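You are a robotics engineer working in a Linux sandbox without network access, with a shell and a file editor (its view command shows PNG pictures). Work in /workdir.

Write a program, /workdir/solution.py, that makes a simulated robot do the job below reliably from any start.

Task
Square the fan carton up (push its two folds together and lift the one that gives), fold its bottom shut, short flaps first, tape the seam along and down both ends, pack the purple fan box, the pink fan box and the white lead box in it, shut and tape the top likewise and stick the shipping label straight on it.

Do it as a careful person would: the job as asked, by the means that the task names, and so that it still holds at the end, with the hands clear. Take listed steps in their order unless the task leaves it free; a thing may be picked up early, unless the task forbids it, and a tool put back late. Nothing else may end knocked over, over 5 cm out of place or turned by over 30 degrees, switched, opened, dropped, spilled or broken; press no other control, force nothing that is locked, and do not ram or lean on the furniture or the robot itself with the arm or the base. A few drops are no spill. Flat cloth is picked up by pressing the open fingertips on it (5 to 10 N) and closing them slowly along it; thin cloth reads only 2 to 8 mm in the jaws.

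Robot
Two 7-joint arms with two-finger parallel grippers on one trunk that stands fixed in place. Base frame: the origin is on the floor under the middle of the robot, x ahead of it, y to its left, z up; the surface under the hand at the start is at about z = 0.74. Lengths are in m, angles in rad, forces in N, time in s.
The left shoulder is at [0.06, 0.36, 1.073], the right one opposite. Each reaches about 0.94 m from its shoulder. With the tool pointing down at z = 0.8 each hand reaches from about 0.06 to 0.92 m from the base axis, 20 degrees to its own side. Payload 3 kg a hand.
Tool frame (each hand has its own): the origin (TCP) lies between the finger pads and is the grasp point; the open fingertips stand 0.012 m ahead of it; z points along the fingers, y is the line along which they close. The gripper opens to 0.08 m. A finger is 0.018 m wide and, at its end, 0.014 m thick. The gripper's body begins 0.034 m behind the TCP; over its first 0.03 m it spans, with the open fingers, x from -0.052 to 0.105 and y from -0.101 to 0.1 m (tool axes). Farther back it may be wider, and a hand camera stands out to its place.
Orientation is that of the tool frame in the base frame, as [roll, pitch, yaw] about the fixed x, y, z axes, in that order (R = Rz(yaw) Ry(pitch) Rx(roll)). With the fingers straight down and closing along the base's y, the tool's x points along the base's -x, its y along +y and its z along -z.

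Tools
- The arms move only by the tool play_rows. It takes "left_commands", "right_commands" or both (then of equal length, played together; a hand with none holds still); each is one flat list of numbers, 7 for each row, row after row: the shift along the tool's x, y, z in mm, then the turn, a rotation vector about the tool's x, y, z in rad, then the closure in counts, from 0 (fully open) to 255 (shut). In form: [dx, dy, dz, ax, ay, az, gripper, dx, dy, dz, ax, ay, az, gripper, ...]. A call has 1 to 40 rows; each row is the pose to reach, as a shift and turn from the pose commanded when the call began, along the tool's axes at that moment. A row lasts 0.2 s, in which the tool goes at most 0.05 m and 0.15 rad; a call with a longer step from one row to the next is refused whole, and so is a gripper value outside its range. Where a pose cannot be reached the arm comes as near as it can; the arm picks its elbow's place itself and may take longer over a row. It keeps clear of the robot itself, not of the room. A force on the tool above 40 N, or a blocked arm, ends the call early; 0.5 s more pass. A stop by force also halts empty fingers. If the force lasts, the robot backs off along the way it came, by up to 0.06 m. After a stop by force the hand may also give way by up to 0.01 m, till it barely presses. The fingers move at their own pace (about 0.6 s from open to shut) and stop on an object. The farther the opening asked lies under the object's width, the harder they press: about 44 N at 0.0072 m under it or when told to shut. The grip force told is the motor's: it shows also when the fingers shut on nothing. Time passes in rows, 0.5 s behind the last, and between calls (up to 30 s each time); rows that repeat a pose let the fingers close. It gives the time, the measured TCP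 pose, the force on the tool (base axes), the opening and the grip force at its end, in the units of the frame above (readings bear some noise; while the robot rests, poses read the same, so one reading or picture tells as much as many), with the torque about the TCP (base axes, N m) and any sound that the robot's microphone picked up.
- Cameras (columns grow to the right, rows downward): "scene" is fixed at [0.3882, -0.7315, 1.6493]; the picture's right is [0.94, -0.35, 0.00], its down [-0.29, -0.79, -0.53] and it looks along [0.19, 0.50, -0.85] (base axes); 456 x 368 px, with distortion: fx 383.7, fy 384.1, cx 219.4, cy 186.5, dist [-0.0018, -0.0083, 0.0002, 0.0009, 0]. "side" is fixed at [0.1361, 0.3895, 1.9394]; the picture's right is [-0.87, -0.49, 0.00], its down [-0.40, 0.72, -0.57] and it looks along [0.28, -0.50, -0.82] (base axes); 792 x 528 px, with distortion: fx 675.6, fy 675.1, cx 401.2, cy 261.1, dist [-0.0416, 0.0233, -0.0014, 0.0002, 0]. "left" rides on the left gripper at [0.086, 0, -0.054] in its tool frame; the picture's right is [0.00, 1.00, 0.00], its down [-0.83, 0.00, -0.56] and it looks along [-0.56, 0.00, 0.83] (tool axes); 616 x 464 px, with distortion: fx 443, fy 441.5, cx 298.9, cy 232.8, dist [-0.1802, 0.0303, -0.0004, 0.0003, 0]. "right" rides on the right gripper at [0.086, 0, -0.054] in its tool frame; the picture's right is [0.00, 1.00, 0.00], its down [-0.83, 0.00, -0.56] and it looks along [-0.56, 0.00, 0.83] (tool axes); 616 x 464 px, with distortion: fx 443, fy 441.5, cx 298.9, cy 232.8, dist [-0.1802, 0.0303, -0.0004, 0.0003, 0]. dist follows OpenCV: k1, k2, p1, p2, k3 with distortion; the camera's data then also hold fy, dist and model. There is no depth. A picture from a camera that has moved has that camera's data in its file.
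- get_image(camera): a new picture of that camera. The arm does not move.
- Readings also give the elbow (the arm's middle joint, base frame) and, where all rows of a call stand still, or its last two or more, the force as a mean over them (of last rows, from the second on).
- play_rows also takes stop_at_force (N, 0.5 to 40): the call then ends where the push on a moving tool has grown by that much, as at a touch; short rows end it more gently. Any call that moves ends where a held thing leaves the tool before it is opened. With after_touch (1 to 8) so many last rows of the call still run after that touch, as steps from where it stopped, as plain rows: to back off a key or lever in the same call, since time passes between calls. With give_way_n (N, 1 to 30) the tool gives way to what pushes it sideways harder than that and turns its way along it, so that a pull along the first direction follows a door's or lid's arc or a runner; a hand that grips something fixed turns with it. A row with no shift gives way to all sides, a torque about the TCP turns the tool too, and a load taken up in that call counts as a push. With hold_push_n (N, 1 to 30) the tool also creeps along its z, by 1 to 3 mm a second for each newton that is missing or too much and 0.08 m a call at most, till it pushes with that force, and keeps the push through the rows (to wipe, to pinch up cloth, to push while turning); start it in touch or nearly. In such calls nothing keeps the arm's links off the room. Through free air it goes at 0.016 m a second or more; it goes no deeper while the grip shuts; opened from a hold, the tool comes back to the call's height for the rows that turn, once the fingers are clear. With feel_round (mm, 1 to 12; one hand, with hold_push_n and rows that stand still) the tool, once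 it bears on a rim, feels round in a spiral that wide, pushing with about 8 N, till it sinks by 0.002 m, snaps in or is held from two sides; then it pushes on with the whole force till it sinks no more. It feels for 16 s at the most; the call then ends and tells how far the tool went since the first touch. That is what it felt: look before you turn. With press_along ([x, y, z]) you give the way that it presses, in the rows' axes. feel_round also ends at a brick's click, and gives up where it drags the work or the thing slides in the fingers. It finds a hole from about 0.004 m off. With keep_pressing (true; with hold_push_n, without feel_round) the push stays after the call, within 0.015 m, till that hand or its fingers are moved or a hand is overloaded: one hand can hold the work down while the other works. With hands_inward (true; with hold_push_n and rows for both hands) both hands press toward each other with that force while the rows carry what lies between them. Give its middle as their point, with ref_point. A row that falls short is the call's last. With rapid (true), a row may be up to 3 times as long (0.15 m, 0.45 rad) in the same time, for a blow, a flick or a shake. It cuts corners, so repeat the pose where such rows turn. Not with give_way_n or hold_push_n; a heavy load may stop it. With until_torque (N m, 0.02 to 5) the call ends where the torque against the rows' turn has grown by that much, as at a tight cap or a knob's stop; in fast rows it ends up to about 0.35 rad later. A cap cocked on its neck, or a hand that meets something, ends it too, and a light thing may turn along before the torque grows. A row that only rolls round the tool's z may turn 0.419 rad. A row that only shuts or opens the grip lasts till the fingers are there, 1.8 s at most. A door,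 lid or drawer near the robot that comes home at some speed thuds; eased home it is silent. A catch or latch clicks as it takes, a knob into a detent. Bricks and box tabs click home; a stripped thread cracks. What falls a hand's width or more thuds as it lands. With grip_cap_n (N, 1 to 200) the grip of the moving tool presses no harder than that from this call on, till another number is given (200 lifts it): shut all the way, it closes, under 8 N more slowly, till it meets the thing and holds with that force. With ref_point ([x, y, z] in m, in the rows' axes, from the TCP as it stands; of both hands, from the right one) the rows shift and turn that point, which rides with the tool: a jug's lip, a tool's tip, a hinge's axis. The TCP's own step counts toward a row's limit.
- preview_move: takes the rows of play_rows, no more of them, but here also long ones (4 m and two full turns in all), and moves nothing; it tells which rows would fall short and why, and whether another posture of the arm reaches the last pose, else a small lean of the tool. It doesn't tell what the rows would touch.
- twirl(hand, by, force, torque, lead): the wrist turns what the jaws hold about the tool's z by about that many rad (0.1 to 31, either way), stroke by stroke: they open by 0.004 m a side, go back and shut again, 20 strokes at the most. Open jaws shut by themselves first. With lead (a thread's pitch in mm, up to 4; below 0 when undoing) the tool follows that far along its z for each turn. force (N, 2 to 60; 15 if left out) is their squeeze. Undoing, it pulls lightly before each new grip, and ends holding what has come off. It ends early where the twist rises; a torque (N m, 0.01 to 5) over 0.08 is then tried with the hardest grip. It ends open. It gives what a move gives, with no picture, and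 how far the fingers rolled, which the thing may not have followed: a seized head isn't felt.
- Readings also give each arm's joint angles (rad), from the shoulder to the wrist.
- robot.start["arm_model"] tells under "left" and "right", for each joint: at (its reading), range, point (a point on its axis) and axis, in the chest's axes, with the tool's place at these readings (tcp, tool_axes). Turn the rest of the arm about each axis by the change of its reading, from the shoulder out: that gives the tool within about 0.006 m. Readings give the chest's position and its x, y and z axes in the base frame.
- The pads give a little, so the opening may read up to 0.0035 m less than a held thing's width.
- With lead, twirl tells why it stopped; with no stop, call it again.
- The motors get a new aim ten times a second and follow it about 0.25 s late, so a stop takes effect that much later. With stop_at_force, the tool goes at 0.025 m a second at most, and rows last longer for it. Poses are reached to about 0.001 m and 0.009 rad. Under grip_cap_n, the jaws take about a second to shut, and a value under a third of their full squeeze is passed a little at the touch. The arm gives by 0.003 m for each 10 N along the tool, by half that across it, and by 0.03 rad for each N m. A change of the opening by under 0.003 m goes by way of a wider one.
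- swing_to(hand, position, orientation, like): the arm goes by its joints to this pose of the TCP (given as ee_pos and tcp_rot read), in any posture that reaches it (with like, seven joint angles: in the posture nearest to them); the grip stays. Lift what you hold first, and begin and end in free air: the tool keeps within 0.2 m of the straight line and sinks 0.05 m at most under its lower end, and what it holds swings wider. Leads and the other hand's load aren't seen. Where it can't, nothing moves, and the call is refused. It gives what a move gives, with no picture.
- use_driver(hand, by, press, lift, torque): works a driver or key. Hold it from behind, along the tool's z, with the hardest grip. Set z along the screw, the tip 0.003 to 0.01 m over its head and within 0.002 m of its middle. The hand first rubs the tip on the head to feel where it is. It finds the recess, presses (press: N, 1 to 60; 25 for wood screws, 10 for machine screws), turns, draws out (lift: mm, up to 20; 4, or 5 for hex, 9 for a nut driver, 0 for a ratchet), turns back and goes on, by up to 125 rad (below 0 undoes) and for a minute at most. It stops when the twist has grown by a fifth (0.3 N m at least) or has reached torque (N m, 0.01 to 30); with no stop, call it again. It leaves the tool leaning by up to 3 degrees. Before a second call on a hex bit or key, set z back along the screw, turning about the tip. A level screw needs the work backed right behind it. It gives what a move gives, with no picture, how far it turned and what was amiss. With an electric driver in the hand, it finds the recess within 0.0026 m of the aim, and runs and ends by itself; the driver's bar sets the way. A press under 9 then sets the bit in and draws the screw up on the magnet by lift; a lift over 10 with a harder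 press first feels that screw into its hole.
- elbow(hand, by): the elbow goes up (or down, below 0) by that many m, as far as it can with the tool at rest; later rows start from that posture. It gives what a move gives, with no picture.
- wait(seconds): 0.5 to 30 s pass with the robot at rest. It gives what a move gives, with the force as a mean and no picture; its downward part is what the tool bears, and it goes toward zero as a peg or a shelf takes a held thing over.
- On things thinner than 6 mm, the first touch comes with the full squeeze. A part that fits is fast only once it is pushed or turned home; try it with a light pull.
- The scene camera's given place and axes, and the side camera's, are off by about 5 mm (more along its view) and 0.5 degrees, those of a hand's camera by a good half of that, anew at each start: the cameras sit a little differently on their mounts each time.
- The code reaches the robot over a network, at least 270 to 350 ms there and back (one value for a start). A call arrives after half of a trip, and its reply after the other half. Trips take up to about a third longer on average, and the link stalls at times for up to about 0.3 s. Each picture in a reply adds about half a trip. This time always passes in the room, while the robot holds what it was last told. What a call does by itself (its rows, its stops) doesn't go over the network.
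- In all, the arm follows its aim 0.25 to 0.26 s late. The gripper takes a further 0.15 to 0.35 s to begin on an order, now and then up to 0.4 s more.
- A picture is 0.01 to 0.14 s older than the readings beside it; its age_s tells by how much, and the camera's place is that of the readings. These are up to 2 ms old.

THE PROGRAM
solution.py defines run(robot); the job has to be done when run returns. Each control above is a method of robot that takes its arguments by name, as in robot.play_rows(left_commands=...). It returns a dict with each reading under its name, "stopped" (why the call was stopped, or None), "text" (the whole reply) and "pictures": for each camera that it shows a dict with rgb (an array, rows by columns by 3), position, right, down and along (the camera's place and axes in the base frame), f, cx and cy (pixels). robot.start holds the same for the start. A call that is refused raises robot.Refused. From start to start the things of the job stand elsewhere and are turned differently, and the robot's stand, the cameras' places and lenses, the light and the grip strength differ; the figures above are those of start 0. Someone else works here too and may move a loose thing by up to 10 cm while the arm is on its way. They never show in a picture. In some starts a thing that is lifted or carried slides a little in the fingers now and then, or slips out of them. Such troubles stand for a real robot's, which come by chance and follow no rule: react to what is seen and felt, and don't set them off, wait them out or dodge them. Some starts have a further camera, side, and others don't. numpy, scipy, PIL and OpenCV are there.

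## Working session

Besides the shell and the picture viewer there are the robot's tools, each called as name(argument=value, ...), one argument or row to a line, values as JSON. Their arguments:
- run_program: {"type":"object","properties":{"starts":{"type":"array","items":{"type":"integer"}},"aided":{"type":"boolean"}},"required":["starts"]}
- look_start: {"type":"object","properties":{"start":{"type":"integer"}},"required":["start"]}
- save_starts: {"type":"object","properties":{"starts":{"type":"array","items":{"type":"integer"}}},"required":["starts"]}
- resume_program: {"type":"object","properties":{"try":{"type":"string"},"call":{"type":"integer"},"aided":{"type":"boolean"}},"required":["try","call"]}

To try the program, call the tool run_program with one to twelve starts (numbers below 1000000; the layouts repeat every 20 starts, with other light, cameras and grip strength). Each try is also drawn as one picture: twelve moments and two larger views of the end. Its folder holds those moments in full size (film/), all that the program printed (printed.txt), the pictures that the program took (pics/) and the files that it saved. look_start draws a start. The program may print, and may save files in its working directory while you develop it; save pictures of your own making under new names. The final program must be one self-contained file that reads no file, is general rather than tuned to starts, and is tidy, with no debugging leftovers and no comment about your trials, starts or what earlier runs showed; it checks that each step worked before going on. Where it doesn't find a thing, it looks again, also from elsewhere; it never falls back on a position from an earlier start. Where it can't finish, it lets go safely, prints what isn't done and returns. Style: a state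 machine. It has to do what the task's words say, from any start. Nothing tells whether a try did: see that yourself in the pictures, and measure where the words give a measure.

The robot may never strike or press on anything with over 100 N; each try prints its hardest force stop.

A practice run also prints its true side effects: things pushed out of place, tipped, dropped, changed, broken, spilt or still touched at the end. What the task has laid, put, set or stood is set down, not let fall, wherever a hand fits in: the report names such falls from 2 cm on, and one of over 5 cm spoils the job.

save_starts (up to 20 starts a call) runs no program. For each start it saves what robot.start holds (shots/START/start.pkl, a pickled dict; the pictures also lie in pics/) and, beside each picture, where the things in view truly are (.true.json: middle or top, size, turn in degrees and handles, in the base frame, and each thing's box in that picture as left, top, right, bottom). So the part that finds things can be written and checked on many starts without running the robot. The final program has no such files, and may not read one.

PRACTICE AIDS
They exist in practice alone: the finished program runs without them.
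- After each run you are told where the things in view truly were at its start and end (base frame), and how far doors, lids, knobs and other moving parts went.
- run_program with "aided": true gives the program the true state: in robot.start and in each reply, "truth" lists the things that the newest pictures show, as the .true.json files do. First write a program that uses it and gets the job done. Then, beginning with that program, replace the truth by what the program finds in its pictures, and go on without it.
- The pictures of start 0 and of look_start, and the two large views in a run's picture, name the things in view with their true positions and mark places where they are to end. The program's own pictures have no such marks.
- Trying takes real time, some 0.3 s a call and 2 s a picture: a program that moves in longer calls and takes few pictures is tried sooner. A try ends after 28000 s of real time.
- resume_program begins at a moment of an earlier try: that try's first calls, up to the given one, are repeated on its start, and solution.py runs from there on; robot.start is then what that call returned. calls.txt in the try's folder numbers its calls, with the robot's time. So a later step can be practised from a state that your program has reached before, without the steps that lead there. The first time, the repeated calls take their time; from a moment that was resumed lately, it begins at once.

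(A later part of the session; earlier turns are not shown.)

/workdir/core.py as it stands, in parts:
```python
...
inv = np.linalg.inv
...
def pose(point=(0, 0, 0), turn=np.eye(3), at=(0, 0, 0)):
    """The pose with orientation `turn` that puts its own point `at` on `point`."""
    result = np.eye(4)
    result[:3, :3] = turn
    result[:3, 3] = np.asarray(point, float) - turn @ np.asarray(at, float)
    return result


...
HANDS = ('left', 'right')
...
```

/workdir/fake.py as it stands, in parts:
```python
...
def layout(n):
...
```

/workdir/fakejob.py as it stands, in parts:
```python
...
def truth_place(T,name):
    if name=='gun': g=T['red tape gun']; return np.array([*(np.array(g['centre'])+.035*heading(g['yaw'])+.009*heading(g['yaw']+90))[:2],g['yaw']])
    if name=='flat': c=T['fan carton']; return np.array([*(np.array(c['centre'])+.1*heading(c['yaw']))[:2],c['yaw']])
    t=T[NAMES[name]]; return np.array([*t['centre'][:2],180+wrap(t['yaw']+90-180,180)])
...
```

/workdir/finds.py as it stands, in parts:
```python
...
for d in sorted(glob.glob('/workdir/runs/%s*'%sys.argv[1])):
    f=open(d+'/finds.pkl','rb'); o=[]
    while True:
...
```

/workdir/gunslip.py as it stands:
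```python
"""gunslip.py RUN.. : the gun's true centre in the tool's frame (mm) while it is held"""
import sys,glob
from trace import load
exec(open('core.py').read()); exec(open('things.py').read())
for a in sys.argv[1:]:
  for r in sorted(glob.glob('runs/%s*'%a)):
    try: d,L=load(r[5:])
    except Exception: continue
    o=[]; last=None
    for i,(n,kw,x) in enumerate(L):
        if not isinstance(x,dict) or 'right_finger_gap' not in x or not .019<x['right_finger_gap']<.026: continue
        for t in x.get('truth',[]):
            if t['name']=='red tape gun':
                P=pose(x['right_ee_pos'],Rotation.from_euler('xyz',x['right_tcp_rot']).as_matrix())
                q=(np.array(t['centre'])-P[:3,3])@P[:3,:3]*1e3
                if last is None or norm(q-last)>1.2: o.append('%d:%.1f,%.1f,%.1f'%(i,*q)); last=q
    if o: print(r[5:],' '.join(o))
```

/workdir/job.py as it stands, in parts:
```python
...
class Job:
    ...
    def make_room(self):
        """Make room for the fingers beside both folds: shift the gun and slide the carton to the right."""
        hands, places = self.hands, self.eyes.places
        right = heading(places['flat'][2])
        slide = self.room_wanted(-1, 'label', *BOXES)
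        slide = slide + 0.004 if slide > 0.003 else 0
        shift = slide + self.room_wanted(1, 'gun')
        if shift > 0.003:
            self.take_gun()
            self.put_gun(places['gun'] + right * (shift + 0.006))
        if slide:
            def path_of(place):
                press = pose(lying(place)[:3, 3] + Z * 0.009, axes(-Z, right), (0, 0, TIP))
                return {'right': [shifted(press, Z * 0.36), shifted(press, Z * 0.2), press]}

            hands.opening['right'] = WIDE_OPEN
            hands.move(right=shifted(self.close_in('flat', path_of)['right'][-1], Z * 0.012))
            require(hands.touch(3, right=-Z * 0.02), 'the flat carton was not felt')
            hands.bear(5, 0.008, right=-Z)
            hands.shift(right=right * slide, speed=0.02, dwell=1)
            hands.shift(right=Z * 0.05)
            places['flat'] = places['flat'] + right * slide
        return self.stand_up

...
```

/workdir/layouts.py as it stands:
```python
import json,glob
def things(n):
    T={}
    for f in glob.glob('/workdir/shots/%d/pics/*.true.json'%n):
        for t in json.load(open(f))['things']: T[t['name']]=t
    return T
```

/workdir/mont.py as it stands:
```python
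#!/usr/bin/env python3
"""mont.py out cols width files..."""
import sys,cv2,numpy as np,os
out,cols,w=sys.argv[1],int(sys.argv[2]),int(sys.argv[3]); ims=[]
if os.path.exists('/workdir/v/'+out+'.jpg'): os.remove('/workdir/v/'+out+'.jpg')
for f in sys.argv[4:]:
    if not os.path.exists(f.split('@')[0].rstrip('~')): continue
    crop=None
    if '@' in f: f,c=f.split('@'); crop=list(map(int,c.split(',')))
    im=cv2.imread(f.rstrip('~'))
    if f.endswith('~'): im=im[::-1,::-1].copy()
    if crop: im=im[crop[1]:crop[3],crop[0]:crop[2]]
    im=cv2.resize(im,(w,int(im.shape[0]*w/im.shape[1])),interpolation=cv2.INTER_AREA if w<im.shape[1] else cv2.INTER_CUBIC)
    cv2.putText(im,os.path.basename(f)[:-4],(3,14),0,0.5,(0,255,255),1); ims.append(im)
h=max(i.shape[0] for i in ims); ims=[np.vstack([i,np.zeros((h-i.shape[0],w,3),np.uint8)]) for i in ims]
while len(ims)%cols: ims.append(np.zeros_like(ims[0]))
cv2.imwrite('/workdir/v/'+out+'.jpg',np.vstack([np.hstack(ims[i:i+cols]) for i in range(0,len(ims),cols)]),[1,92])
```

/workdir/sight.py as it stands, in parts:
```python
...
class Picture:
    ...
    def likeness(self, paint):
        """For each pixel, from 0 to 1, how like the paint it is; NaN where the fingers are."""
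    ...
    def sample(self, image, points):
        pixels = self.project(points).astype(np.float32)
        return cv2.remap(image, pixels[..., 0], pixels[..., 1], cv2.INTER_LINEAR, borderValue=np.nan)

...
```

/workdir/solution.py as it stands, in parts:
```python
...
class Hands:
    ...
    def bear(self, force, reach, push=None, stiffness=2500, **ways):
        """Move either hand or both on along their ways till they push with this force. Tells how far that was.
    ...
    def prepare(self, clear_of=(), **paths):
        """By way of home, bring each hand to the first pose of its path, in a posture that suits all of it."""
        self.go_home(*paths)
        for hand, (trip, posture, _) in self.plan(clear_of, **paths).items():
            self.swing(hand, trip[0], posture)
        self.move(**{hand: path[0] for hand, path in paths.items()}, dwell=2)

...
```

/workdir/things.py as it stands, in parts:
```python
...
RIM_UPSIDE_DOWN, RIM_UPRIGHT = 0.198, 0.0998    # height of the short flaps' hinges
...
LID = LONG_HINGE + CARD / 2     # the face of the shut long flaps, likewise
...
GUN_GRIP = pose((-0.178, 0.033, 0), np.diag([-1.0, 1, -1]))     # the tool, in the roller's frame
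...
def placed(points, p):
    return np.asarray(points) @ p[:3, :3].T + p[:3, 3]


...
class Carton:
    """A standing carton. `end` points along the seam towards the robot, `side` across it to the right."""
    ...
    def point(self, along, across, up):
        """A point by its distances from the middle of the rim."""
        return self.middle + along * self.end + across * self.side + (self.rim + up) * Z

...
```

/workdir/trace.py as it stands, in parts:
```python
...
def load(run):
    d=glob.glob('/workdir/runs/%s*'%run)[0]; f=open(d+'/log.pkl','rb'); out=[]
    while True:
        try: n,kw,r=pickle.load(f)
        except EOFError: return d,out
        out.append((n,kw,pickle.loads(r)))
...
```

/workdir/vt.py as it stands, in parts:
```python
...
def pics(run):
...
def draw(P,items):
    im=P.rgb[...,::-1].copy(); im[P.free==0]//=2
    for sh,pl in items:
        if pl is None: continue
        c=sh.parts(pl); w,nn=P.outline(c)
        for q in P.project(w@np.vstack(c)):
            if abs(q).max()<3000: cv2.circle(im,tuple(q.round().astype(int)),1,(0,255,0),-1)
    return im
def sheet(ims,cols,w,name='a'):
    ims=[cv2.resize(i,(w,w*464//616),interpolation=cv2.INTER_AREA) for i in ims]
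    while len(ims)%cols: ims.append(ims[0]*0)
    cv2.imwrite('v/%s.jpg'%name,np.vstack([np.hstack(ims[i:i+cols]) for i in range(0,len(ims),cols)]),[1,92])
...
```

View /workdir/runs/045_start26/film.png

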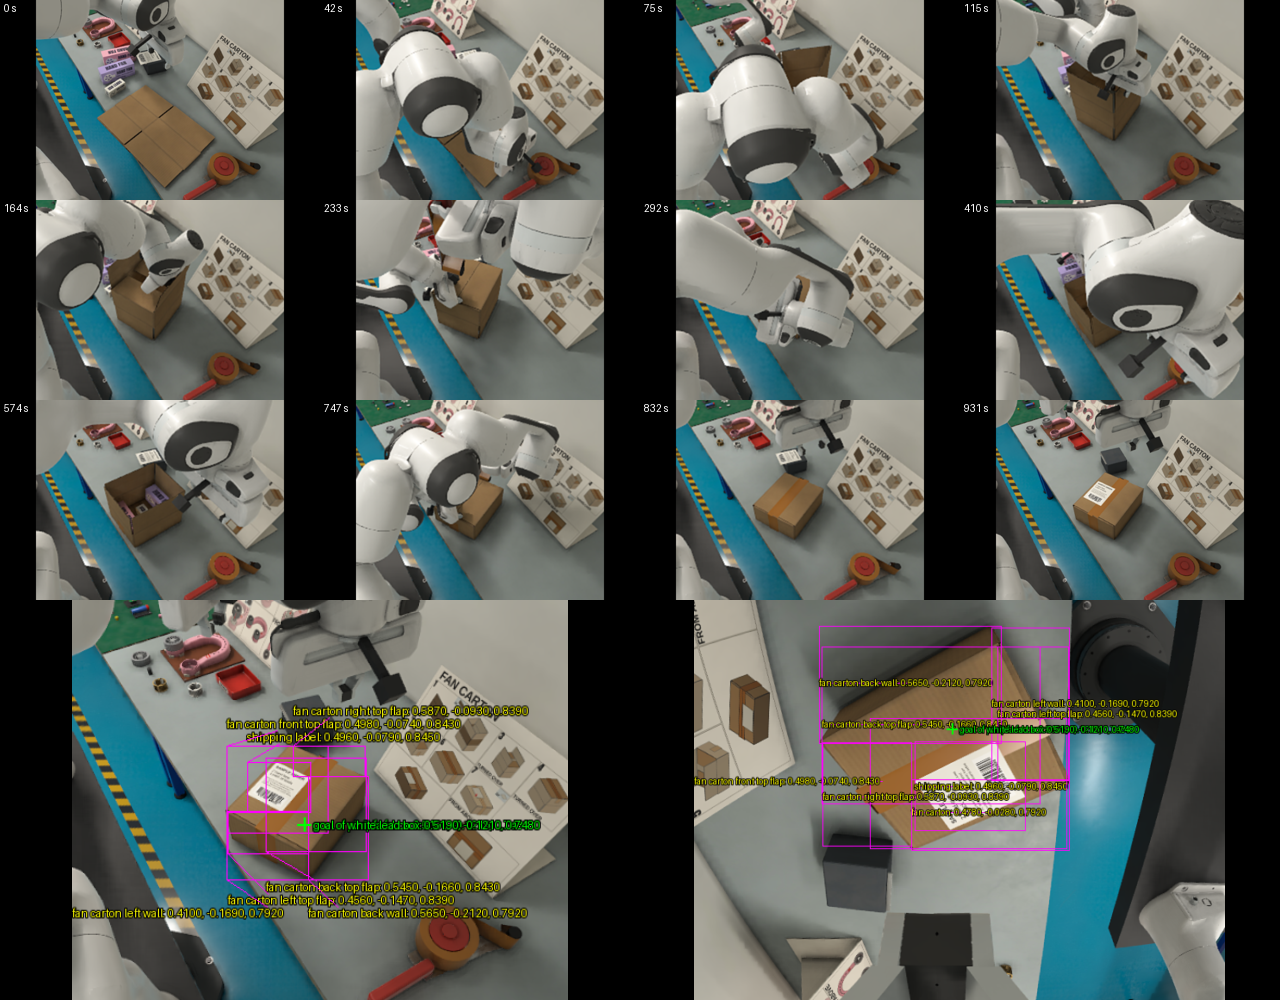

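```bash
cd /workdir; cp solution.py good045.py; mkdir -p bak && cp core.py things.py sight.py eyes.py job.py bak/; python3 seam.py 045 | cut -c1-700; python3 gunslip.py 045 | cut -c1-400; cat wall.py
```

```text
045_start22 115:2/-140/-60 121:3/-128/-39R 122:3/-128/-17R 125:2/-110/11R 127:2/-66/11R 128:1/-17/11RR 132:0/53/11RR 133:0/119/11RR 134:1/150/-3 142:2/137/-17R 143:2/136/-39R 145:1/139/-60S 320:3/-146/-60 325:3/-136/-59R 326:4/-135/-39SR 327:3/-135/-17R 330:3/-119/12R 332:1/-76/12R 333:2/-26/12R 336:0/43/12RR 337:0/109/11RR 338:1/142/-3 343:0/130/-17R 345:0/129/-60RSR 346:-0/133/-59S
045_start26 99:-1/-142/-62 106:-0/-129/-41R 107:1/-128/-17R 110:1/-111/11R 112:-1/-68/11R 113:-1/-20/11R 116:0/50/11RR 117:0/116/11RR 118:2/147/-5 126:2/136/-18R 127:2/135/-40R 129:1/137/-60S 305:5/-145/-58 310:3/-135/-59R 311:1/-134/-40SR 312:2/-133/-16R 316:2/-118/10R 317:2/-74/10R 318:-0/-25/10R 322:0/46/10RR 323:0/112/10RR 325:0/143/-2 331:2/129/-17R 332:2/127/-41R 333:1/127/-61SR 334:1/129/-59S
045_start30 116:0/-143/-60 123:-0/-128/-41R 124:0/-129/-18R 125:-1/-123/12R 128:-1/-112/11R 129:-0/-71/11R 130:-0/-19/11RR 133:2/50/11RR 134:2/115/10RR 135:4/147/-4 140:3/135/-19R 142:3/135/-61R 143:3/136/-60S 319:1/-143/-59 323:1/-136/-59R 325:1/-133/-16SRR 329:1/-116/11R 330:1/-72/11R 332:1/-25/11R 335:0/45/11RR 336:1/111/11RR 337:2/144/-3 344:2/128/-16R 347:1/129/-59S
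045_start36 99:-1/-140/-60 105:-1/-128/-40R 106:0/-128/-17R 109:-1/-113/11R 111:-1/-68/11R 112:-1/-18/11RR 116:1/52/11RR 117:0/117/11RR 118:0/148/-3 123:-0/137/-18R 124:0/136/-41R 126:-1/138/-60S 317:-1/-145/-58 322:-1/-134/-60R 323:-1/-134/-40SR 324:-0/-134/-17R 328:-1/-117/11R 329:-1/-74/11R 330:-1/-24/11R 333:-2/46/11RR 334:-0/113/10RR 340:-1/134/-17R 341:0/128/-18R 342:0/127/-40R 344:-2/128/-59S
045_start22 107:-35.7,17.1,-0.2 122:-35.3,18.5,-0.4 123:-36.3,17.3,-0.6 142:-37.1,15.9,0.6 145:-37.6,15.4,-1.2 147:-36.9,16.2,-0.3 149:-37.1,18.0,-0.5 150:-37.0,16.7,-0.6 312:-35.7,17.3,0.4 326:-36.0,18.6,1.0 328:-37.0,17.1,0.2 329:-36.3,18.1,0.7 330:-36.9,17.1,1.1 343:-37.6,15.7,0.5 346:-37.7,14.5,-0.5 347:-38.1,16.2,0.0 351:-37.8,17.4,-0.3 353:-37.7,16.8,0.8 354:-38.0,17.9,0.3
045_start26 91:-35.4,16.9,0.9 107:-35.3,18.9,0.9 108:-35.6,17.0,0.7 126:-37.5,15.7,0.7 129:-37.8,14.6,0.3 130:-36.7,17.5,0.2 297:-34.3,17.3,-0.6 315:-35.6,17.8,-0.5 325:-35.5,16.6,-1.0 332:-36.2,15.5,-1.4 335:-36.4,17.1,-1.1
045_start30 108:-34.8,17.1,0.7 122:-35.3,17.9,-0.2 128:-35.9,17.1,0.9 136:-35.7,17.3,-0.4 140:-36.6,15.8,0.4 143:-37.1,14.8,-1.0 144:-37.0,16.9,-0.1 311:-35.6,17.2,0.3 321:-34.9,17.8,1.2 322:-35.6,16.7,0.9 323:-34.9,17.7,1.4 326:-36.2,17.5,0.5 344:-37.4,16.2,-0.1 347:-37.9,14.7,-0.0 348:-37.6,16.6,0.1
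045_start36 91:-35.1,17.4,-0.3 109:-36.1,17.0,0.3 123:-37.0,16.6,-0.7 125:-37.5,15.4,-1.2 127:-37.6,16.9,-1.2 132:-37.1,17.8,-0.5 309:-34.8,17.0,0.7 322:-35.0,18.4,0.8 327:-35.9,16.9,0.5 334:-35.3,18.1,0.7 337:-35.7,16.9,0.7 341:-36.9,16.1,0.6 343:-37.1,14.7,0.1 345:-37.5,16.9,-0.1 348:-36.3,17.6,-0.2
"""wall.py RUN... : end walls of the carton, straightened, from the last pictures that see them (10 mm ticks)"""
exec(open('vt.py').read())
rows=[]
for run in sys.argv[1:]:
    d,L=load(run); T={}; best={}
    for i,(n,kw,r) in enumerate(L):
        if not isinstance(r,dict): continue
        for t in r.get('truth',[]): T[t['name']]=t
        if n!='get_image' or 'fan carton back wall' not in T: continue
        f=T['fan carton']; m=(np.array(f['centre'])+T['fan carton back wall']['centre'])/2
        if m[2]<.78: continue
        p=r['pictures'][kw['camera']]; P=Picture(p,Mount(),np.zeros(3),.08); e=heading(f['yaw']); s=heading(f['yaw']+90)
        for sg in(-1,1):
            c=m+sg*e*.1236; v=P.eye-c; q=(v@e*sg)/norm(v)**2
            if q>.15:
                a,b=np.meshgrid(np.arange(-.06,.06,.001),np.arange(.06,-.06,-.001)); px=P.project(c+a[...,None]*s+b[...,None]*Z).astype(np.float32)
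                im=np.clip(cv2.remap(p['rgb'][...,::-1].copy(),px[...,0],px[...,1],1)*1.6,0,255).astype(np.uint8); im[7::10,:5]=255
                cv2.putText(im,'%d %+d'%(i,sg),(30,66),0,.35,(255,255,255)); best[i,sg]=im
    ims=list(best.values())[-12:]; rows.append(np.hstack(ims+[np.zeros((120,120,3),np.uint8)]*(12-len(ims))))
cv2.imwrite('v/a.jpg',np.vstack(rows))
```

```bash
cd /workdir && python3 wall.py 045_start26 045_start22 045_start30 045_start36; cat > tb.py <<'E'
"""tb.py RUN : sim time by caller"""
import sys,collections
from trace import load
d,L=load(sys.argv[1]); t=0; A=collections.Counter(); B=collections.Counter(); src=open(d+'/solution.py').read().split('\n')
for n,kw,r in L[1:]:
    if not isinstance(r,dict) or 't' not in r: continue
    w=kw['where']; dt=r['t']-t; t=r['t']; line=src[w[0][1]-1]
    A[w[-1][0] if w[-1][0]!='run' else w[-2][0]]+=dt; B['swing' if n=='swing_to' else 'pic' if n=='get_image' else ('look' if w[0][0]=='look' else 'prepare') if 'prepare(' in line else 'bear' if 'bear(' in line else 'other']+=dt
print({k:round(v) for k,v in A.items()}); print({k:round(v) for k,v in B.items()})
E
python3 tb.py 045_start26; ls -l --time-style=full-iso runs/045_start26/solution.py runs/045_start26/film.png runs/045_start36/film.png good045.py bak/job.py job.py
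```

```text
{'survey': 22, 'stand_up': 69, 'square': 75, 'fold': 156, 'fetch_gun': 36, 'tape': 166, 'return_gun': 30, 'turn_over': 67, 'pack': 194, 'label': 116}
{'look': 84, 'swing': 157, 'prepare': 117, 'other': 517, 'bear': 55}
-rw-r--r-- 1 agent agent   31848 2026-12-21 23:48:01.327402984 +0000 bak/job.py
-rw-r--r-- 1 agent agent   75288 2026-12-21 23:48:01.317654020 +0000 good045.py
-rw-r--r-- 1 agent agent   31848 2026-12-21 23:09:45.823417400 +0000 job.py
-rw-r--r-- 1 agent agent 1379866 1970-01-01 00:00:00.000000000 +0000 runs/045_start26/film.png
-rw-r--r-- 1 agent agent   75288 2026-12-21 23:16:17.171253922 +0000 runs/045_start26/solution.py
-rw-r--r-- 1 agent agent 1303248 1970-01-01 00:00:00.000000000 +0000 runs/045_start36/film.png
```

View /workdir/v/a.jpg

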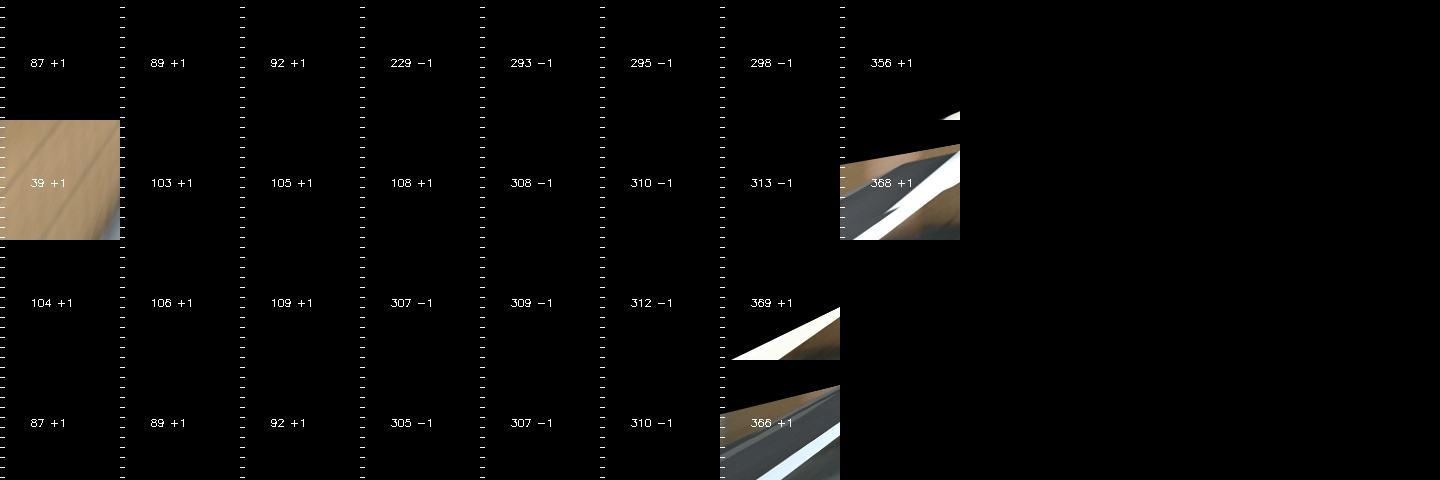

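```bash
cd /workdir && python3 mont.py a 4 360 $(for s in 26 22 30 36; do echo $(ls runs/045_start$s/film/11*)@150,100,350,290; done) $(for s in 26 22 30 36; do ls runs/045_start$s/pics/*left.png | tail -1; done)
```

```text
(no output)
```

View /workdir/v/a.jpg

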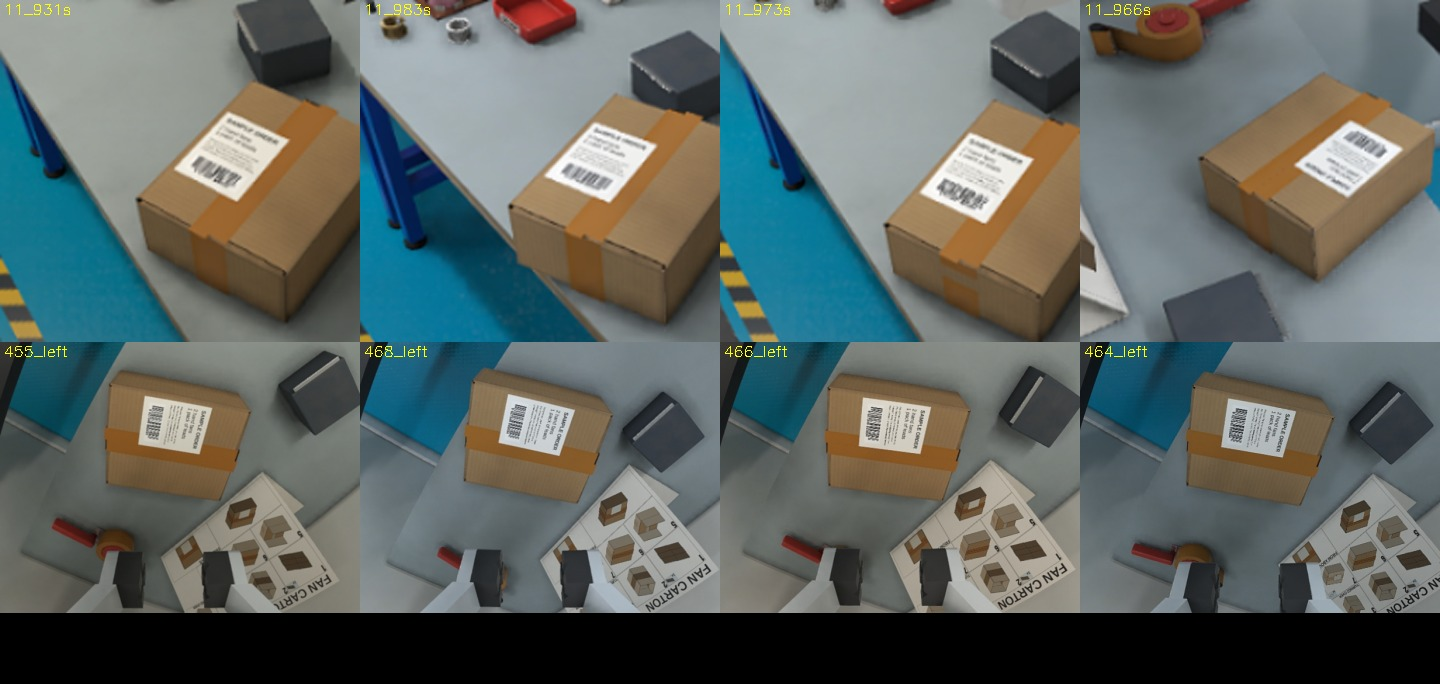

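```bash
cd /workdir && cat > tp.py <<'E'
"""tp.py RUN : roller on the walls: call:height/torque/force along/force up + sounds"""
from trace import load
import numpy as np,sys,glob
from scipy.spatial.transform import Rotation as R
exec(open('core.py').read()); exec(open('things.py').read())
for r in sorted(glob.glob('runs/%s*'%sys.argv[1])):
    d,L=load(r[5:]); o=[]; src=open(d+'/solution.py').read().split('\n'); last=-9
    for i,(n,kw,x) in enumerate(L):
        if not any(w[0]=='roll_on_wall' for w in kw.get('where',[])) or n!='play_rows' or 'right_commands' not in kw: continue
        T=R.from_euler('xyz',x['right_tcp_rot']).as_matrix(); P=pose(x['right_ee_pos'],T)@inv(GUN_GRIP); top=.8455 if P[2,3]<.86 else .9437
        if i>last+1: o.append('\n   %d:'%i)
        last=i
        o.append('%.0f/%.2f/%.1f/%.1f'%((P[2,3]-top)*1e3,(T.T@x['right_moment'])[2],np.hypot(*x['right_force'][:2]),x['right_force'][2]+4)+''.join(w[0].upper() for w in x.get('heard','').split(', ') if w))
    print(r[-8:],'grip',max(x.get('right_grasp_force',0) for _,_,x in L if isinstance(x,dict)),' '.join(o))
E
python3 tp.py 045
```

```text
_start22 grip 24.6 
   116: -59/0.11/0.3/0.2 -60/0.10/0.4/-0.4 -60/0.09/0.4/0.1 -60/-0.30/1.6/-0.6 -60/-0.65/4.5/-0.3 -39/-0.58/3.8/0.7R -17/-0.59/4.7/0.8R 
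   135: -16/0.27/1.1/-0.2 -16/0.27/1.1/0.0 -15/0.25/0.9/-0.4 -17/0.52/2.3/-0.3 -17/0.51/2.3/0.3 -17/0.50/2.5/0.1 -17/0.69/2.4/0.7 -17/0.78/5.7/1.8R -39/0.79/4.5/0.9R -60/0.68/3.9/0.1 -60/0.78/10.2/6.0S 
   321: -61/0.13/0.4/0.2 -60/0.12/0.8/-0.1 -61/-0.04/0.6/-0.2 -60/-0.31/2.7/0.3 -60/-0.66/4.3/-0.5R -40/-0.65/4.0/-0.2SR -18/-0.52/4.3/-0.2R 
   339: -17/0.25/0.4/-0.3 -16/0.25/0.6/-0.9 -17/0.23/0.3/0.2 -18/0.61/2.9/1.0 -18/0.83/5.3/0.8R -39/0.70/3.4/-0.3 -61/0.65/2.8/0.0RSR -60/0.84/10.2/5.7S
_start26 grip 27.8 
   100: -61/0.14/0.3/0.8 -61/0.10/0.9/0.3 -61/0.11/0.3/0.9 -60/0.08/0.0/-0.5 -60/-0.30/2.8/-0.5 -60/-0.68/5.2/0.5 -41/-0.46/3.5/-0.7R -17/-0.60/5.6/1.2R 
   119: -16/0.27/0.6/-0.4 -17/0.26/0.3/0.7 -16/0.27/0.9/0.2 -17/0.48/1.8/0.6 -17/0.51/2.8/1.2 -17/0.51/1.7/0.7 -18/0.58/2.5/1.0 -18/0.73/4.2/-0.3R -40/0.72/3.8/0.8R -62/0.73/3.6/0.2 -60/0.70/11.0/6.2S 
   306: -59/0.10/0.2/0.4 -59/0.12/0.1/0.5 -60/-0.02/0.6/1.1 -59/-0.32/2.9/-0.1 -60/-0.73/4.4/0.0R -40/-0.60/4.4/-0.7SR -17/-0.62/4.9/-0.9R 
   326: -17/0.24/0.3/0.2 -17/0.25/0.5/0.5 -17/0.25/0.7/0.0 -17/0.25/0.8/0.3 -16/0.56/3.1/0.4 -17/0.80/3.4/0.0R -41/0.73/3.5/1.0R -61/0.69/3.1/0.3SR -59/0.66/7.8/4.7S
_start30 grip 21.8 
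   117: -60/0.11/0.5/0.2 -60/0.13/0.4/-0.3 -60/0.12/1.2/0.7 -60/-0.12/1.1/-0.2 -61/-0.26/2.6/-0.2 -61/-0.60/3.4/-0.1 -41/-0.50/3.9/0.1R -18/-0.44/3.1/0.2R 
   136: -16/0.25/0.4/0.5 -16/0.24/0.9/-0.2 -16/0.24/1.0/-0.2 -17/0.55/3.7/0.8 -19/0.69/4.8/0.8R -39/0.63/2.8/0.8 -61/0.56/2.4/0.0R -60/0.68/9.7/6.4S 
   320: -60/0.14/1.0/-0.7 -60/0.17/0.4/-0.2 -60/-0.22/1.7/0.1 -60/-0.61/3.2/0.4R -40/-0.44/3.6/0.2 -17/-0.39/4.2/-0.1SRR 
   338: -17/0.23/1.0/-0.7 -17/0.25/0.4/-0.8 -17/0.25/1.1/0.2 -17/0.23/0.7/0.0 -16/0.48/2.2/0.2 -17/0.58/2.6/0.3 -17/0.67/2.6/0.4R -39/0.62/3.1/-0.5 -61/0.65/3.1/0.0 -60/0.70/10.4/6.1S
_start36 grip 23.7 
   100: -59/0.12/0.9/-0.1 -59/0.10/0.8/-0.3 -60/0.11/0.6/0.5 -60/-0.21/1.9/-0.2 -60/-0.66/3.9/0.0 -40/-0.51/3.9/0.4R -17/-0.62/3.9/0.3R 
   119: -15/0.26/0.4/-0.8 -16/0.22/0.4/0.0 -16/0.24/0.8/0.1 -17/0.55/3.1/1.7 -18/0.72/4.1/0.0R -40/0.75/3.6/0.6R -61/0.62/3.7/0.6 -59/0.71/10.1/5.6S 
   318: -59/0.10/0.6/0.0 -59/0.08/0.5/0.1 -60/0.11/0.6/-0.3 -59/-0.34/2.8/-0.6 -60/-0.67/4.8/1.0R -40/-0.56/3.6/0.7SR -18/-0.48/4.6/-0.8R 
   336: -17/0.26/0.8/-0.1 -16/0.23/0.9/-1.3 -17/0.24/0.9/-0.1 -17/0.25/0.6/0.2 -18/0.61/3.1/0.4R -19/0.76/3.3/0.1R -41/0.71/3.8/0.8R -62/0.60/2.7/0.0 -60/0.73/11.6/7.9S
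```

```bash
cd /workdir
cat > t_handle.py <<'E'
exec(open('vt.py').read())
ims=[]
for run in sys.argv[1:]:
    d,L=load(run); P=pics(run); idx=[i for i,(n,kw,r) in enumerate(L) if n=='get_image' and kw['camera'] in HANDS]
    for i in idx:
        if L[i][1]['where'][1][0] not in('take_gun','tape'): continue
        p=P[idx.index(i)]; x=L[i-1][2]; T=pose(x['right_ee_pos'],Rotation.from_euler('xyz',x['right_tcp_rot']).as_matrix())
        xs=np.linspace(.03,.075,10); ys=np.arange(-.018,.018,.0001)
        G=placed(np.stack(np.broadcast_arrays(xs[:,None],ys,-.015),-1),T); v=p.sample(p.likeness('red'),G)
        g=[t for t in x['truth'] if t['name']=='red tape gun']
        print(run,i,(np.nansum(v>.5,1)*.1),g and ((np.array(g[0]['centre'])-T[:3,3])@T[:3,:3]*1e3,g[0]['tilt']))
        ims.append(draw(p,[]))
sheet(ims,4,360)
E
python3 t_handle.py 045_start26 045_start22 045_start30
```

```text
045_start26 92 [10.1 10.  10.  19.3 19.3 19.3 19.4 19.4 19.5 19.5] (array([-35.4,  16.9,   0.9]), 0)
045_start26 98 [10.3 10.1 10.1 19.  19.  19.1 19.1 19.1 19.2 19.1] (array([-35.7,  17.7,   0.9]), 90)
045_start26 298 [ 9.9  9.9  9.9 20.2 20.3 20.4 20.4 20.5 20.5 20.6] (array([-34.3,  17.3,  -0.6]), 0)
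045_start26 304 [10.   9.9  9.9 19.9 28.1 26.6 20.4 20.2 20.2 20.2] (array([-34.7,  17.3,  -1.1]), 90)
045_start22 108 [11.  10.1 10.1 10.2 18.4 18.4 18.5 18.5 18.6 18.6] (array([-35.7,  17.1,  -0.2]), 0)
045_start22 114 [10.9 10.  10.1  9.8 17.6 18.1 18.  18.1 18.2 18.3] (array([-35.7,  16.8,  -0.3]), 90)
045_start22 313 [10.7  9.9 10.  10.1 18.2 18.3 18.4 18.5 18.5 18.5] (array([-35.7,  17.3,   0.4]), 0)
045_start22 319 [10.7  9.9  9.9  9.9 17.9 23.6 18.3 18.3 18.4 18.5] (array([-36.1,  17.3,   0.8]), 90)
045_start30 109 [10.3 10.3 10.3 18.5 18.7 18.7 18.7 18.8 18.9 18.9] (array([-34.8,  17.1,   0.7]), 0)
045_start30 115 [10.4 10.4 10.4 18.5 18.6 18.7 18.8 18.8 18.9 18.8] (array([-35.1,  16.8,   0.5]), 90)
045_start30 312 [ 9.9 10.1 10.1 18.5 18.6 18.7 18.6 18.7 18.9 18.9] (array([-35.6,  17.2,   0.3]), 0)
045_start30 318 [10.  10.2 10.2 18.7 25.8 21.3 19.  19.1 19.2 19.3] (array([-35.5,  17. ,   1.2]), 91)
```

View /workdir/v/a.jpg

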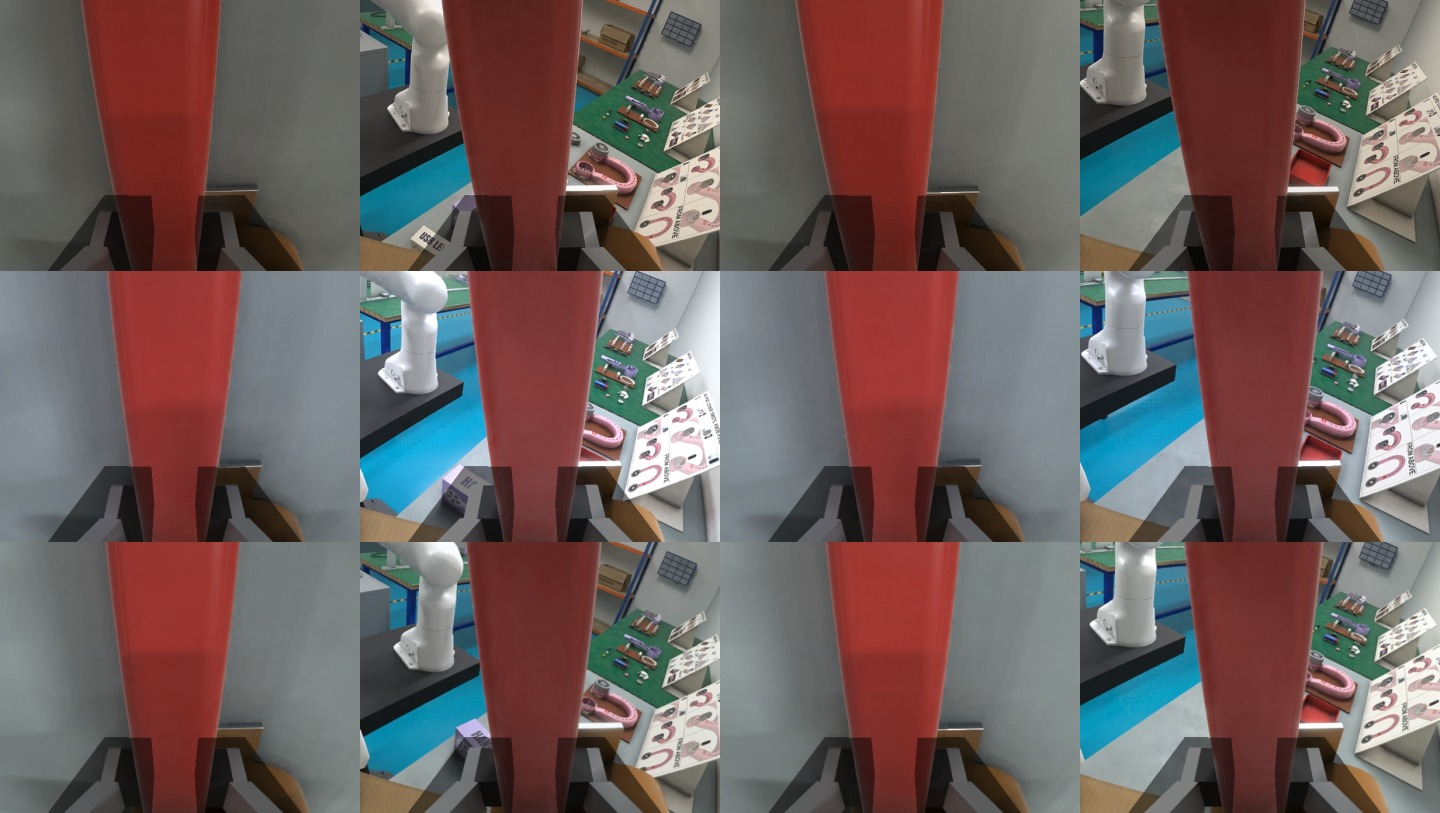

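```bash
cd /workdir && export OMP_NUM_THREADS=1 OPENBLAS_NUM_THREADS=1; cat > t_tape.py <<'E'
exec(open('vt.py').read())
for run in sys.argv[1:]:
    d,L=load(run); P=pics(run); idx=[i for i,(n,kw,r) in enumerate(L) if n=='get_image' and kw['camera'] in HANDS]
    f=open(d+'/finds.pkl','rb')
    while True:
        try: n,fn,name,g,(pl,s),T=pickle.load(f)
        except EOFError: break
        if name!='carton' or len(g)!=4: continue
        c=Carton(*pl,RIM_UPSIDE_DOWN if T['fan carton']['centre'][2]>.84 else RIM_UPRIGHT); o=''
        for p in [P[idx.index(i)] for i in(n-1,n) if i in idx]:
            v=p.sample(p.tone[...,1]-p.tone[...,0],c.point(np.linspace(-.115,.115,47)[:,None,None],np.array([-.045,-.01,.01,.045])[:,None],LID))
            dd=v[:,[0,3]].mean(1)-v[:,1:3].mean(1); o+=' | %.2f %.2f %.2f card %.2f'%(*np.nanpercentile(dd,[5,50,95]),np.nanmedian(v[:,3]))
        print(run,n,L[n][1]['where'][-1][0],o,'s%.2f'%s)
E
python3 t_tape.py 045_start26 045_start22 045_start30 045_start36; python3 finds.py 045 | cut -c1-1200; python3 - <<'E'
exec(open('/workdir/fake.py').read().split("exec(open('/workdir/fakejob")[0])
for n in range(20):
    T=layout(n); print(n,'%.3f %.3f'%(T['edge'],T['leaf']-T['edge']),T.get('leaflet',{}).get('centre'),T.get('leaflet',{}).get('yaw'),T.get('leaflet',{}).get('size'),'feeder',np.round(T['label feeder']['centre'][:2],2))
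E
```

```text
045_start26 83 fold  | -0.02 -0.00 0.25 card -0.60 s0.70
045_start26 145 turn_over  | 0.65 0.67 0.68 card -0.60 | -0.09 0.32 0.52 card -0.60 s0.82
045_start26 289 fold  | -0.01 -0.00 0.28 card -0.60 s0.74
045_start26 350 label  | 0.65 0.67 0.70 card -0.61 | -0.23 0.27 0.51 card -0.60 s0.87
045_start26 403 label  | 0.33 0.58 0.70 card -0.61 | -0.21 0.15 0.51 card -0.60 s0.75
045_start22 99 fold  | -0.00 0.01 0.25 card -0.59 s0.71
045_start22 161 turn_over  | 0.64 0.65 0.68 card -0.61 | -0.09 0.30 0.53 card -0.59 s0.80
045_start22 304 fold  | -0.02 0.00 0.26 card -0.58 s0.70
045_start22 362 label  | 0.61 0.64 0.66 card -0.60 | -0.25 0.28 0.52 card -0.59 s0.85
045_start22 415 label  | 0.31 0.47 0.66 card -0.61 | -0.25 0.14 0.52 card -0.59 s0.70
045_start30 100 fold  | -0.03 -0.01 0.29 card -0.59 s0.63
045_start30 159 turn_over  | 0.66 0.68 0.70 card -0.61 | -0.10 0.32 0.52 card -0.59 s0.79
045_start30 303 fold  | -0.01 0.00 0.25 card -0.59 s0.70
045_start30 363 label  | 0.65 0.67 0.70 card -0.62 | -0.21 0.29 0.51 card -0.59 s0.82
045_start30 414 label  | 0.32 0.52 0.68 card -0.61 | -0.19 0.15 0.51 card -0.59 s0.87
045_start36 83 fold  | -0.03 -0.01 0.25 card -0.60 s0.65
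045_start36 142 turn_over  | 0.65 0.67 0.69 card -0.62 | -0.12 0.30 0.55 card -0.59 s0.85
045_start36 301 fold  | -0.02 0.00 0.27 card -0.60 s0.77
045_start36 360 label  | 0.63 0.65 0.68 card -0.62 | -0.21 0.28 0.53 card -0.60 s0.79
045_start36 412 label  | 0.32 0.55 0.68 card -0.62 | -0.19 0.15 0.52 card -0.60 s0.70
_start22 #12 flat 0,-1,0 s0.97 | #12 gun ? s0.91 | #12 label -1,-2,-1 s0.96 | #12 purple 1,-2,-1 s0.92 | #12 pink 3,-2,-1 s0.91 | #12 white -2,-2,-1 s0.94 | #18 flat 2,0,-1 s0.93 | #39 carton 4,0,1 k115/117 guess-2,-27,2 s0.94 | #55 carton -1,-2,0 k85/86 guess-4,-1,-0 s0.87 | #71 carton 0,-2,-0 k89/90 guess-1,-1,-0 s0.90 | #99 carton -7,7,-1 k92/88 guess0,6,-3 s0.71 | #103 gun ? s0.92 | #161 carton 3,-3,-2 k89/88 guess-3,-4,-0 s0.80 | #178 carton 2,1,-0 k91/88 guess-2,1,0 s0.94 | #185 purple -1,0,-1 s0.95 | #208 carton 2,1,-0 k91/88 guess2,1,-0 s0.94 | #215 pink 2,0,-0 s0.98 | #238 carton 2,1,-0 k91/88 guess2,1,-0 s0.94 | #245 white -1,0,-1 s0.93 | #260 carton 2,1,-0 k91/88 guess2,1,-0 s0.94 | #276 carton 2,-2,0 k91/88 guess2,1,1 s0.93 | #304 carton -4,-1,-0 k95/88 guess2,0,-1 s0.70 | #308 gun 2,1,-0 s0.92 | #362 carton 3,-2,-0 k91/88 guess-3,-3,-1 s0.85 | #366 label 2,-1,-0 s0.96 | #415 carton 3,-1,0 k91/88 guess3,-2,-0 s0.70
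_start26 #12 flat 0,-0,0 s0.97 | #12 gun 1,-0,0 s0.86 | #12 label -3,-1,0 s0.95 | #12 purple -1,-2,0 s0.94 | #12 pink -1,-2,0 s0.87 | #12 white -2,0,-1 s0.93 | #18 flat 3,1,0 s0.85 | #39 carton 3,0,1 k117/118 guess1,22,3 s0.94 | #55 carton 1,1,0 k87/88 guess0,2,0 s0.89 | #83 carton -4,3,-0 k91/88 guess-2,-3,-8 s0.70 | #87 gun 1,-0,-0 s0.91 | #145 carton 1,1,2 k86/88 guess-0,-3,0 s0.82 | #162 carton -0,0,0 k92/88 guess-1,-0,0 s0.96 | #169 purple -0,-1,0 s0.97 | #192 carton -0,0,0 k92/88 guess-0,0,0 s0.95 | #199 pink -1,-1,-0 s0.94 | #222 carton -0,0,0 k92/88 guess-0,0,0 s0.96 | #229 white -1,-0,-0 s0.93 | #244 carton -0,0,0 k92/88 guess-0,0,0 s0.96 | #260 carton 2,-1,-0 k92/88 guess1,1,1 s0.95 | #289 carton -4,-2,0 k92/88 guess1,-1,-0 s0.74 | #293 gun 2,-0,-0 s0.90 | #350 carton 1,-1,1 k90/88 guess-4,-3,-0 s0.87 | #354 label -1,-0,-0 s0.97 | #403 carton 2,-1,0 k91/88 guess1,-1,1 s0.75
_start30 #12 flat 1,-0,-0 s0.97 | #12 gun 2,2,-0 s0.87 | #12 label -1,0,-0 s0.97 | #12 purple -0,0,-1 s0.95 | #12 pink 2,-0,0 s0.95 | #12 white -1,-0,0 s0.95 | #18 flat 2,1,-1 s0.84 | #39 carton 1,-0,1 k116/118 guess1,18,4 s0.92 | #55 carton 1,-1,1 k85/86 guess-4,-3,0 s0.90 | #71 carton 2,0,1 k90/91 guess1,1,0 s0.95 | #100 carton -6,6,-0 k92/88 guess2,3,-4 s0.63 | #104 gun 2,2,0 s0.91 | #159 carton 2,-4,1 k86/88 guess-0,-3,1 s0.79 | #176 carton 2,0,-0 k91/88 guess2,-1,0 s0.95 | #183 purple -0,1,-1 s0.98 | #206 carton 1,0,-0 k91/88 guess1,0,-0 s0.94 | #213 pink 1,0,0 s0.97 | #236 carton 2,0,-0 k91/88 guess2,0,-0 s0.95 | #243 white -1,1,-0 s0.91 | #258 carton 2,0,0 k91/88 guess2,0,-0 s0.94 | #274 carton -0,-1,1 k91/88 guess2,1,1 s0.95 | #303 carton -6,-2,0 k92/88 guess-0,2,-1 s0.70 | #307 gun 2,1,0 s0.91 | #363 carton -0,-1,1 k89/88 guess-5,-4,-0 s0.82 | #367 label 1,0,-0 s0.97 | #414 carton 1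,-0,1 k90/88 guess-0,-1,1 s0.87
_start36 #12 flat 2,-1,0 s0.98 | #12 gun -0,0,-1 s0.89 | #12 label 1,-1,-1 s0.96 | #12 purple 2,-0,0 s0.93 | #12 pink 3,2,-0 s0.89 | #12 white 1,0,-0 s0.94 | #18 flat 1,0,0 s0.88 | #39 carton 1,1,1 k115/116 guess1,20,3 s0.93 | #55 carton -1,-0,0 k88/89 guess1,-1,-0 s0.91 | #83 carton -6,4,-1 k92/88 guess-3,-1,-7 s0.65 | #87 gun 0,2,-0 s0.94 | #142 carton 1,0,2 k85/88 guess-1,-3,-0 s0.85 | #159 carton -1,2,-0 k92/88 guess-0,-2,0 s0.96 | #166 purple -1,1,0 s0.95 | #189 carton -0,1,-0 k92/88 guess-1,2,-0 s0.96 | #196 pink 0,0,-0 s0.98 | #219 carton -1,1,-0 k92/88 guess-0,1,-0 s0.95 | #235 carton -0,1,-0 k92/88 guess1,0,1 s0.96 | #242 white -2,1,-0 s0.88 | #257 carton -0,1,-0 k92/88 guess-0,1,-0 s0.96 | #273 carton -0,-2,0 k91/88 guess-1,-2,1 s0.96 | #301 carton -4,0,0 k94/88 guess1,0,-1 s0.77 | #305 gun 1,2,0 s0.93 | #360 carton 1,1,2 k90/88 guess-4,-1,0 s0.79 | #364 label -0,-1,-1 s0.96 | #412 carton 2,0,2 k90/88 guess1,1,2 s0.70
0 0.358 0.432 [0.887, -0.39, 0.873] -90.0 [0.42, 0.193, 0.265] feeder [ 0.69 -0.04]
1 0.208 0.412 [0.717, 0.64, 0.873] -90.0 [0.42, 0.193, 0.265] feeder [0.57 0.14]
2 0.407 0.420 None None None feeder [0.75 0.05]
3 0.288 0.420 None None None feeder [ 0.63 -0.01]
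4 0.258 0.432 [0.787, -0.24, 0.873] -90.0 [0.42, 0.193, 0.265] feeder [0.59 0.11]
5 0.260 0.430 [0.787, -0.29, 0.873] -90.0 [0.42, 0.193, 0.265] feeder [0.59 0.06]
6 0.358 0.398 [0.853, -0.303, 0.873] -93.0 [0.42, 0.193, 0.265] feeder [0.7  0.13]
7 0.260 0.430 [0.787, -0.19, 0.873] -90.0 [0.42, 0.193, 0.265] feeder [0.59 0.16]
8 0.258 0.451 [0.806, -0.284, 0.873] -90.0 [0.42, 0.193, 0.265] feeder [0.65 0.08]
9 0.348 0.420 None None None feeder [0.69 0.  ]
10 0.358 0.420 None None None feeder [0.72 0.11]
11 0.374 0.420 None None None feeder [0.71 0.1 ]
12 0.308 0.420 None None None feeder [0.69 0.01]
13 0.309 0.430 [0.836, -0.325, 0.873] -81.0 [0.42, 0.193, 0.265] feeder [ 0.68 -0.02]
14 0.208 0.412 [0.717, 0.54, 0.873] -90.0 [0.42, 0.193, 0.265] feeder [0.54 0.06]
15 0.308 0.432 [0.837, -0.29, 0.873] -90.0 [0.42, 0.193, 0.265] feeder [0.64 0.06]
16 0.421 0.430 [0.948, -0.246, 0.873] -86.0 [0.42, 0.193, 0.265] feeder [0.74 0.07]
17 0.508 0.420 None None None feeder [0.85 0.04]
18 0.444 0.420 None None None feeder [0.78 0.03]
19 0.208 0.413 [0.718, -0.316, 0.873] -89.0 [0.42, 0.193, 0.265] feeder [0.57 0.06]
```

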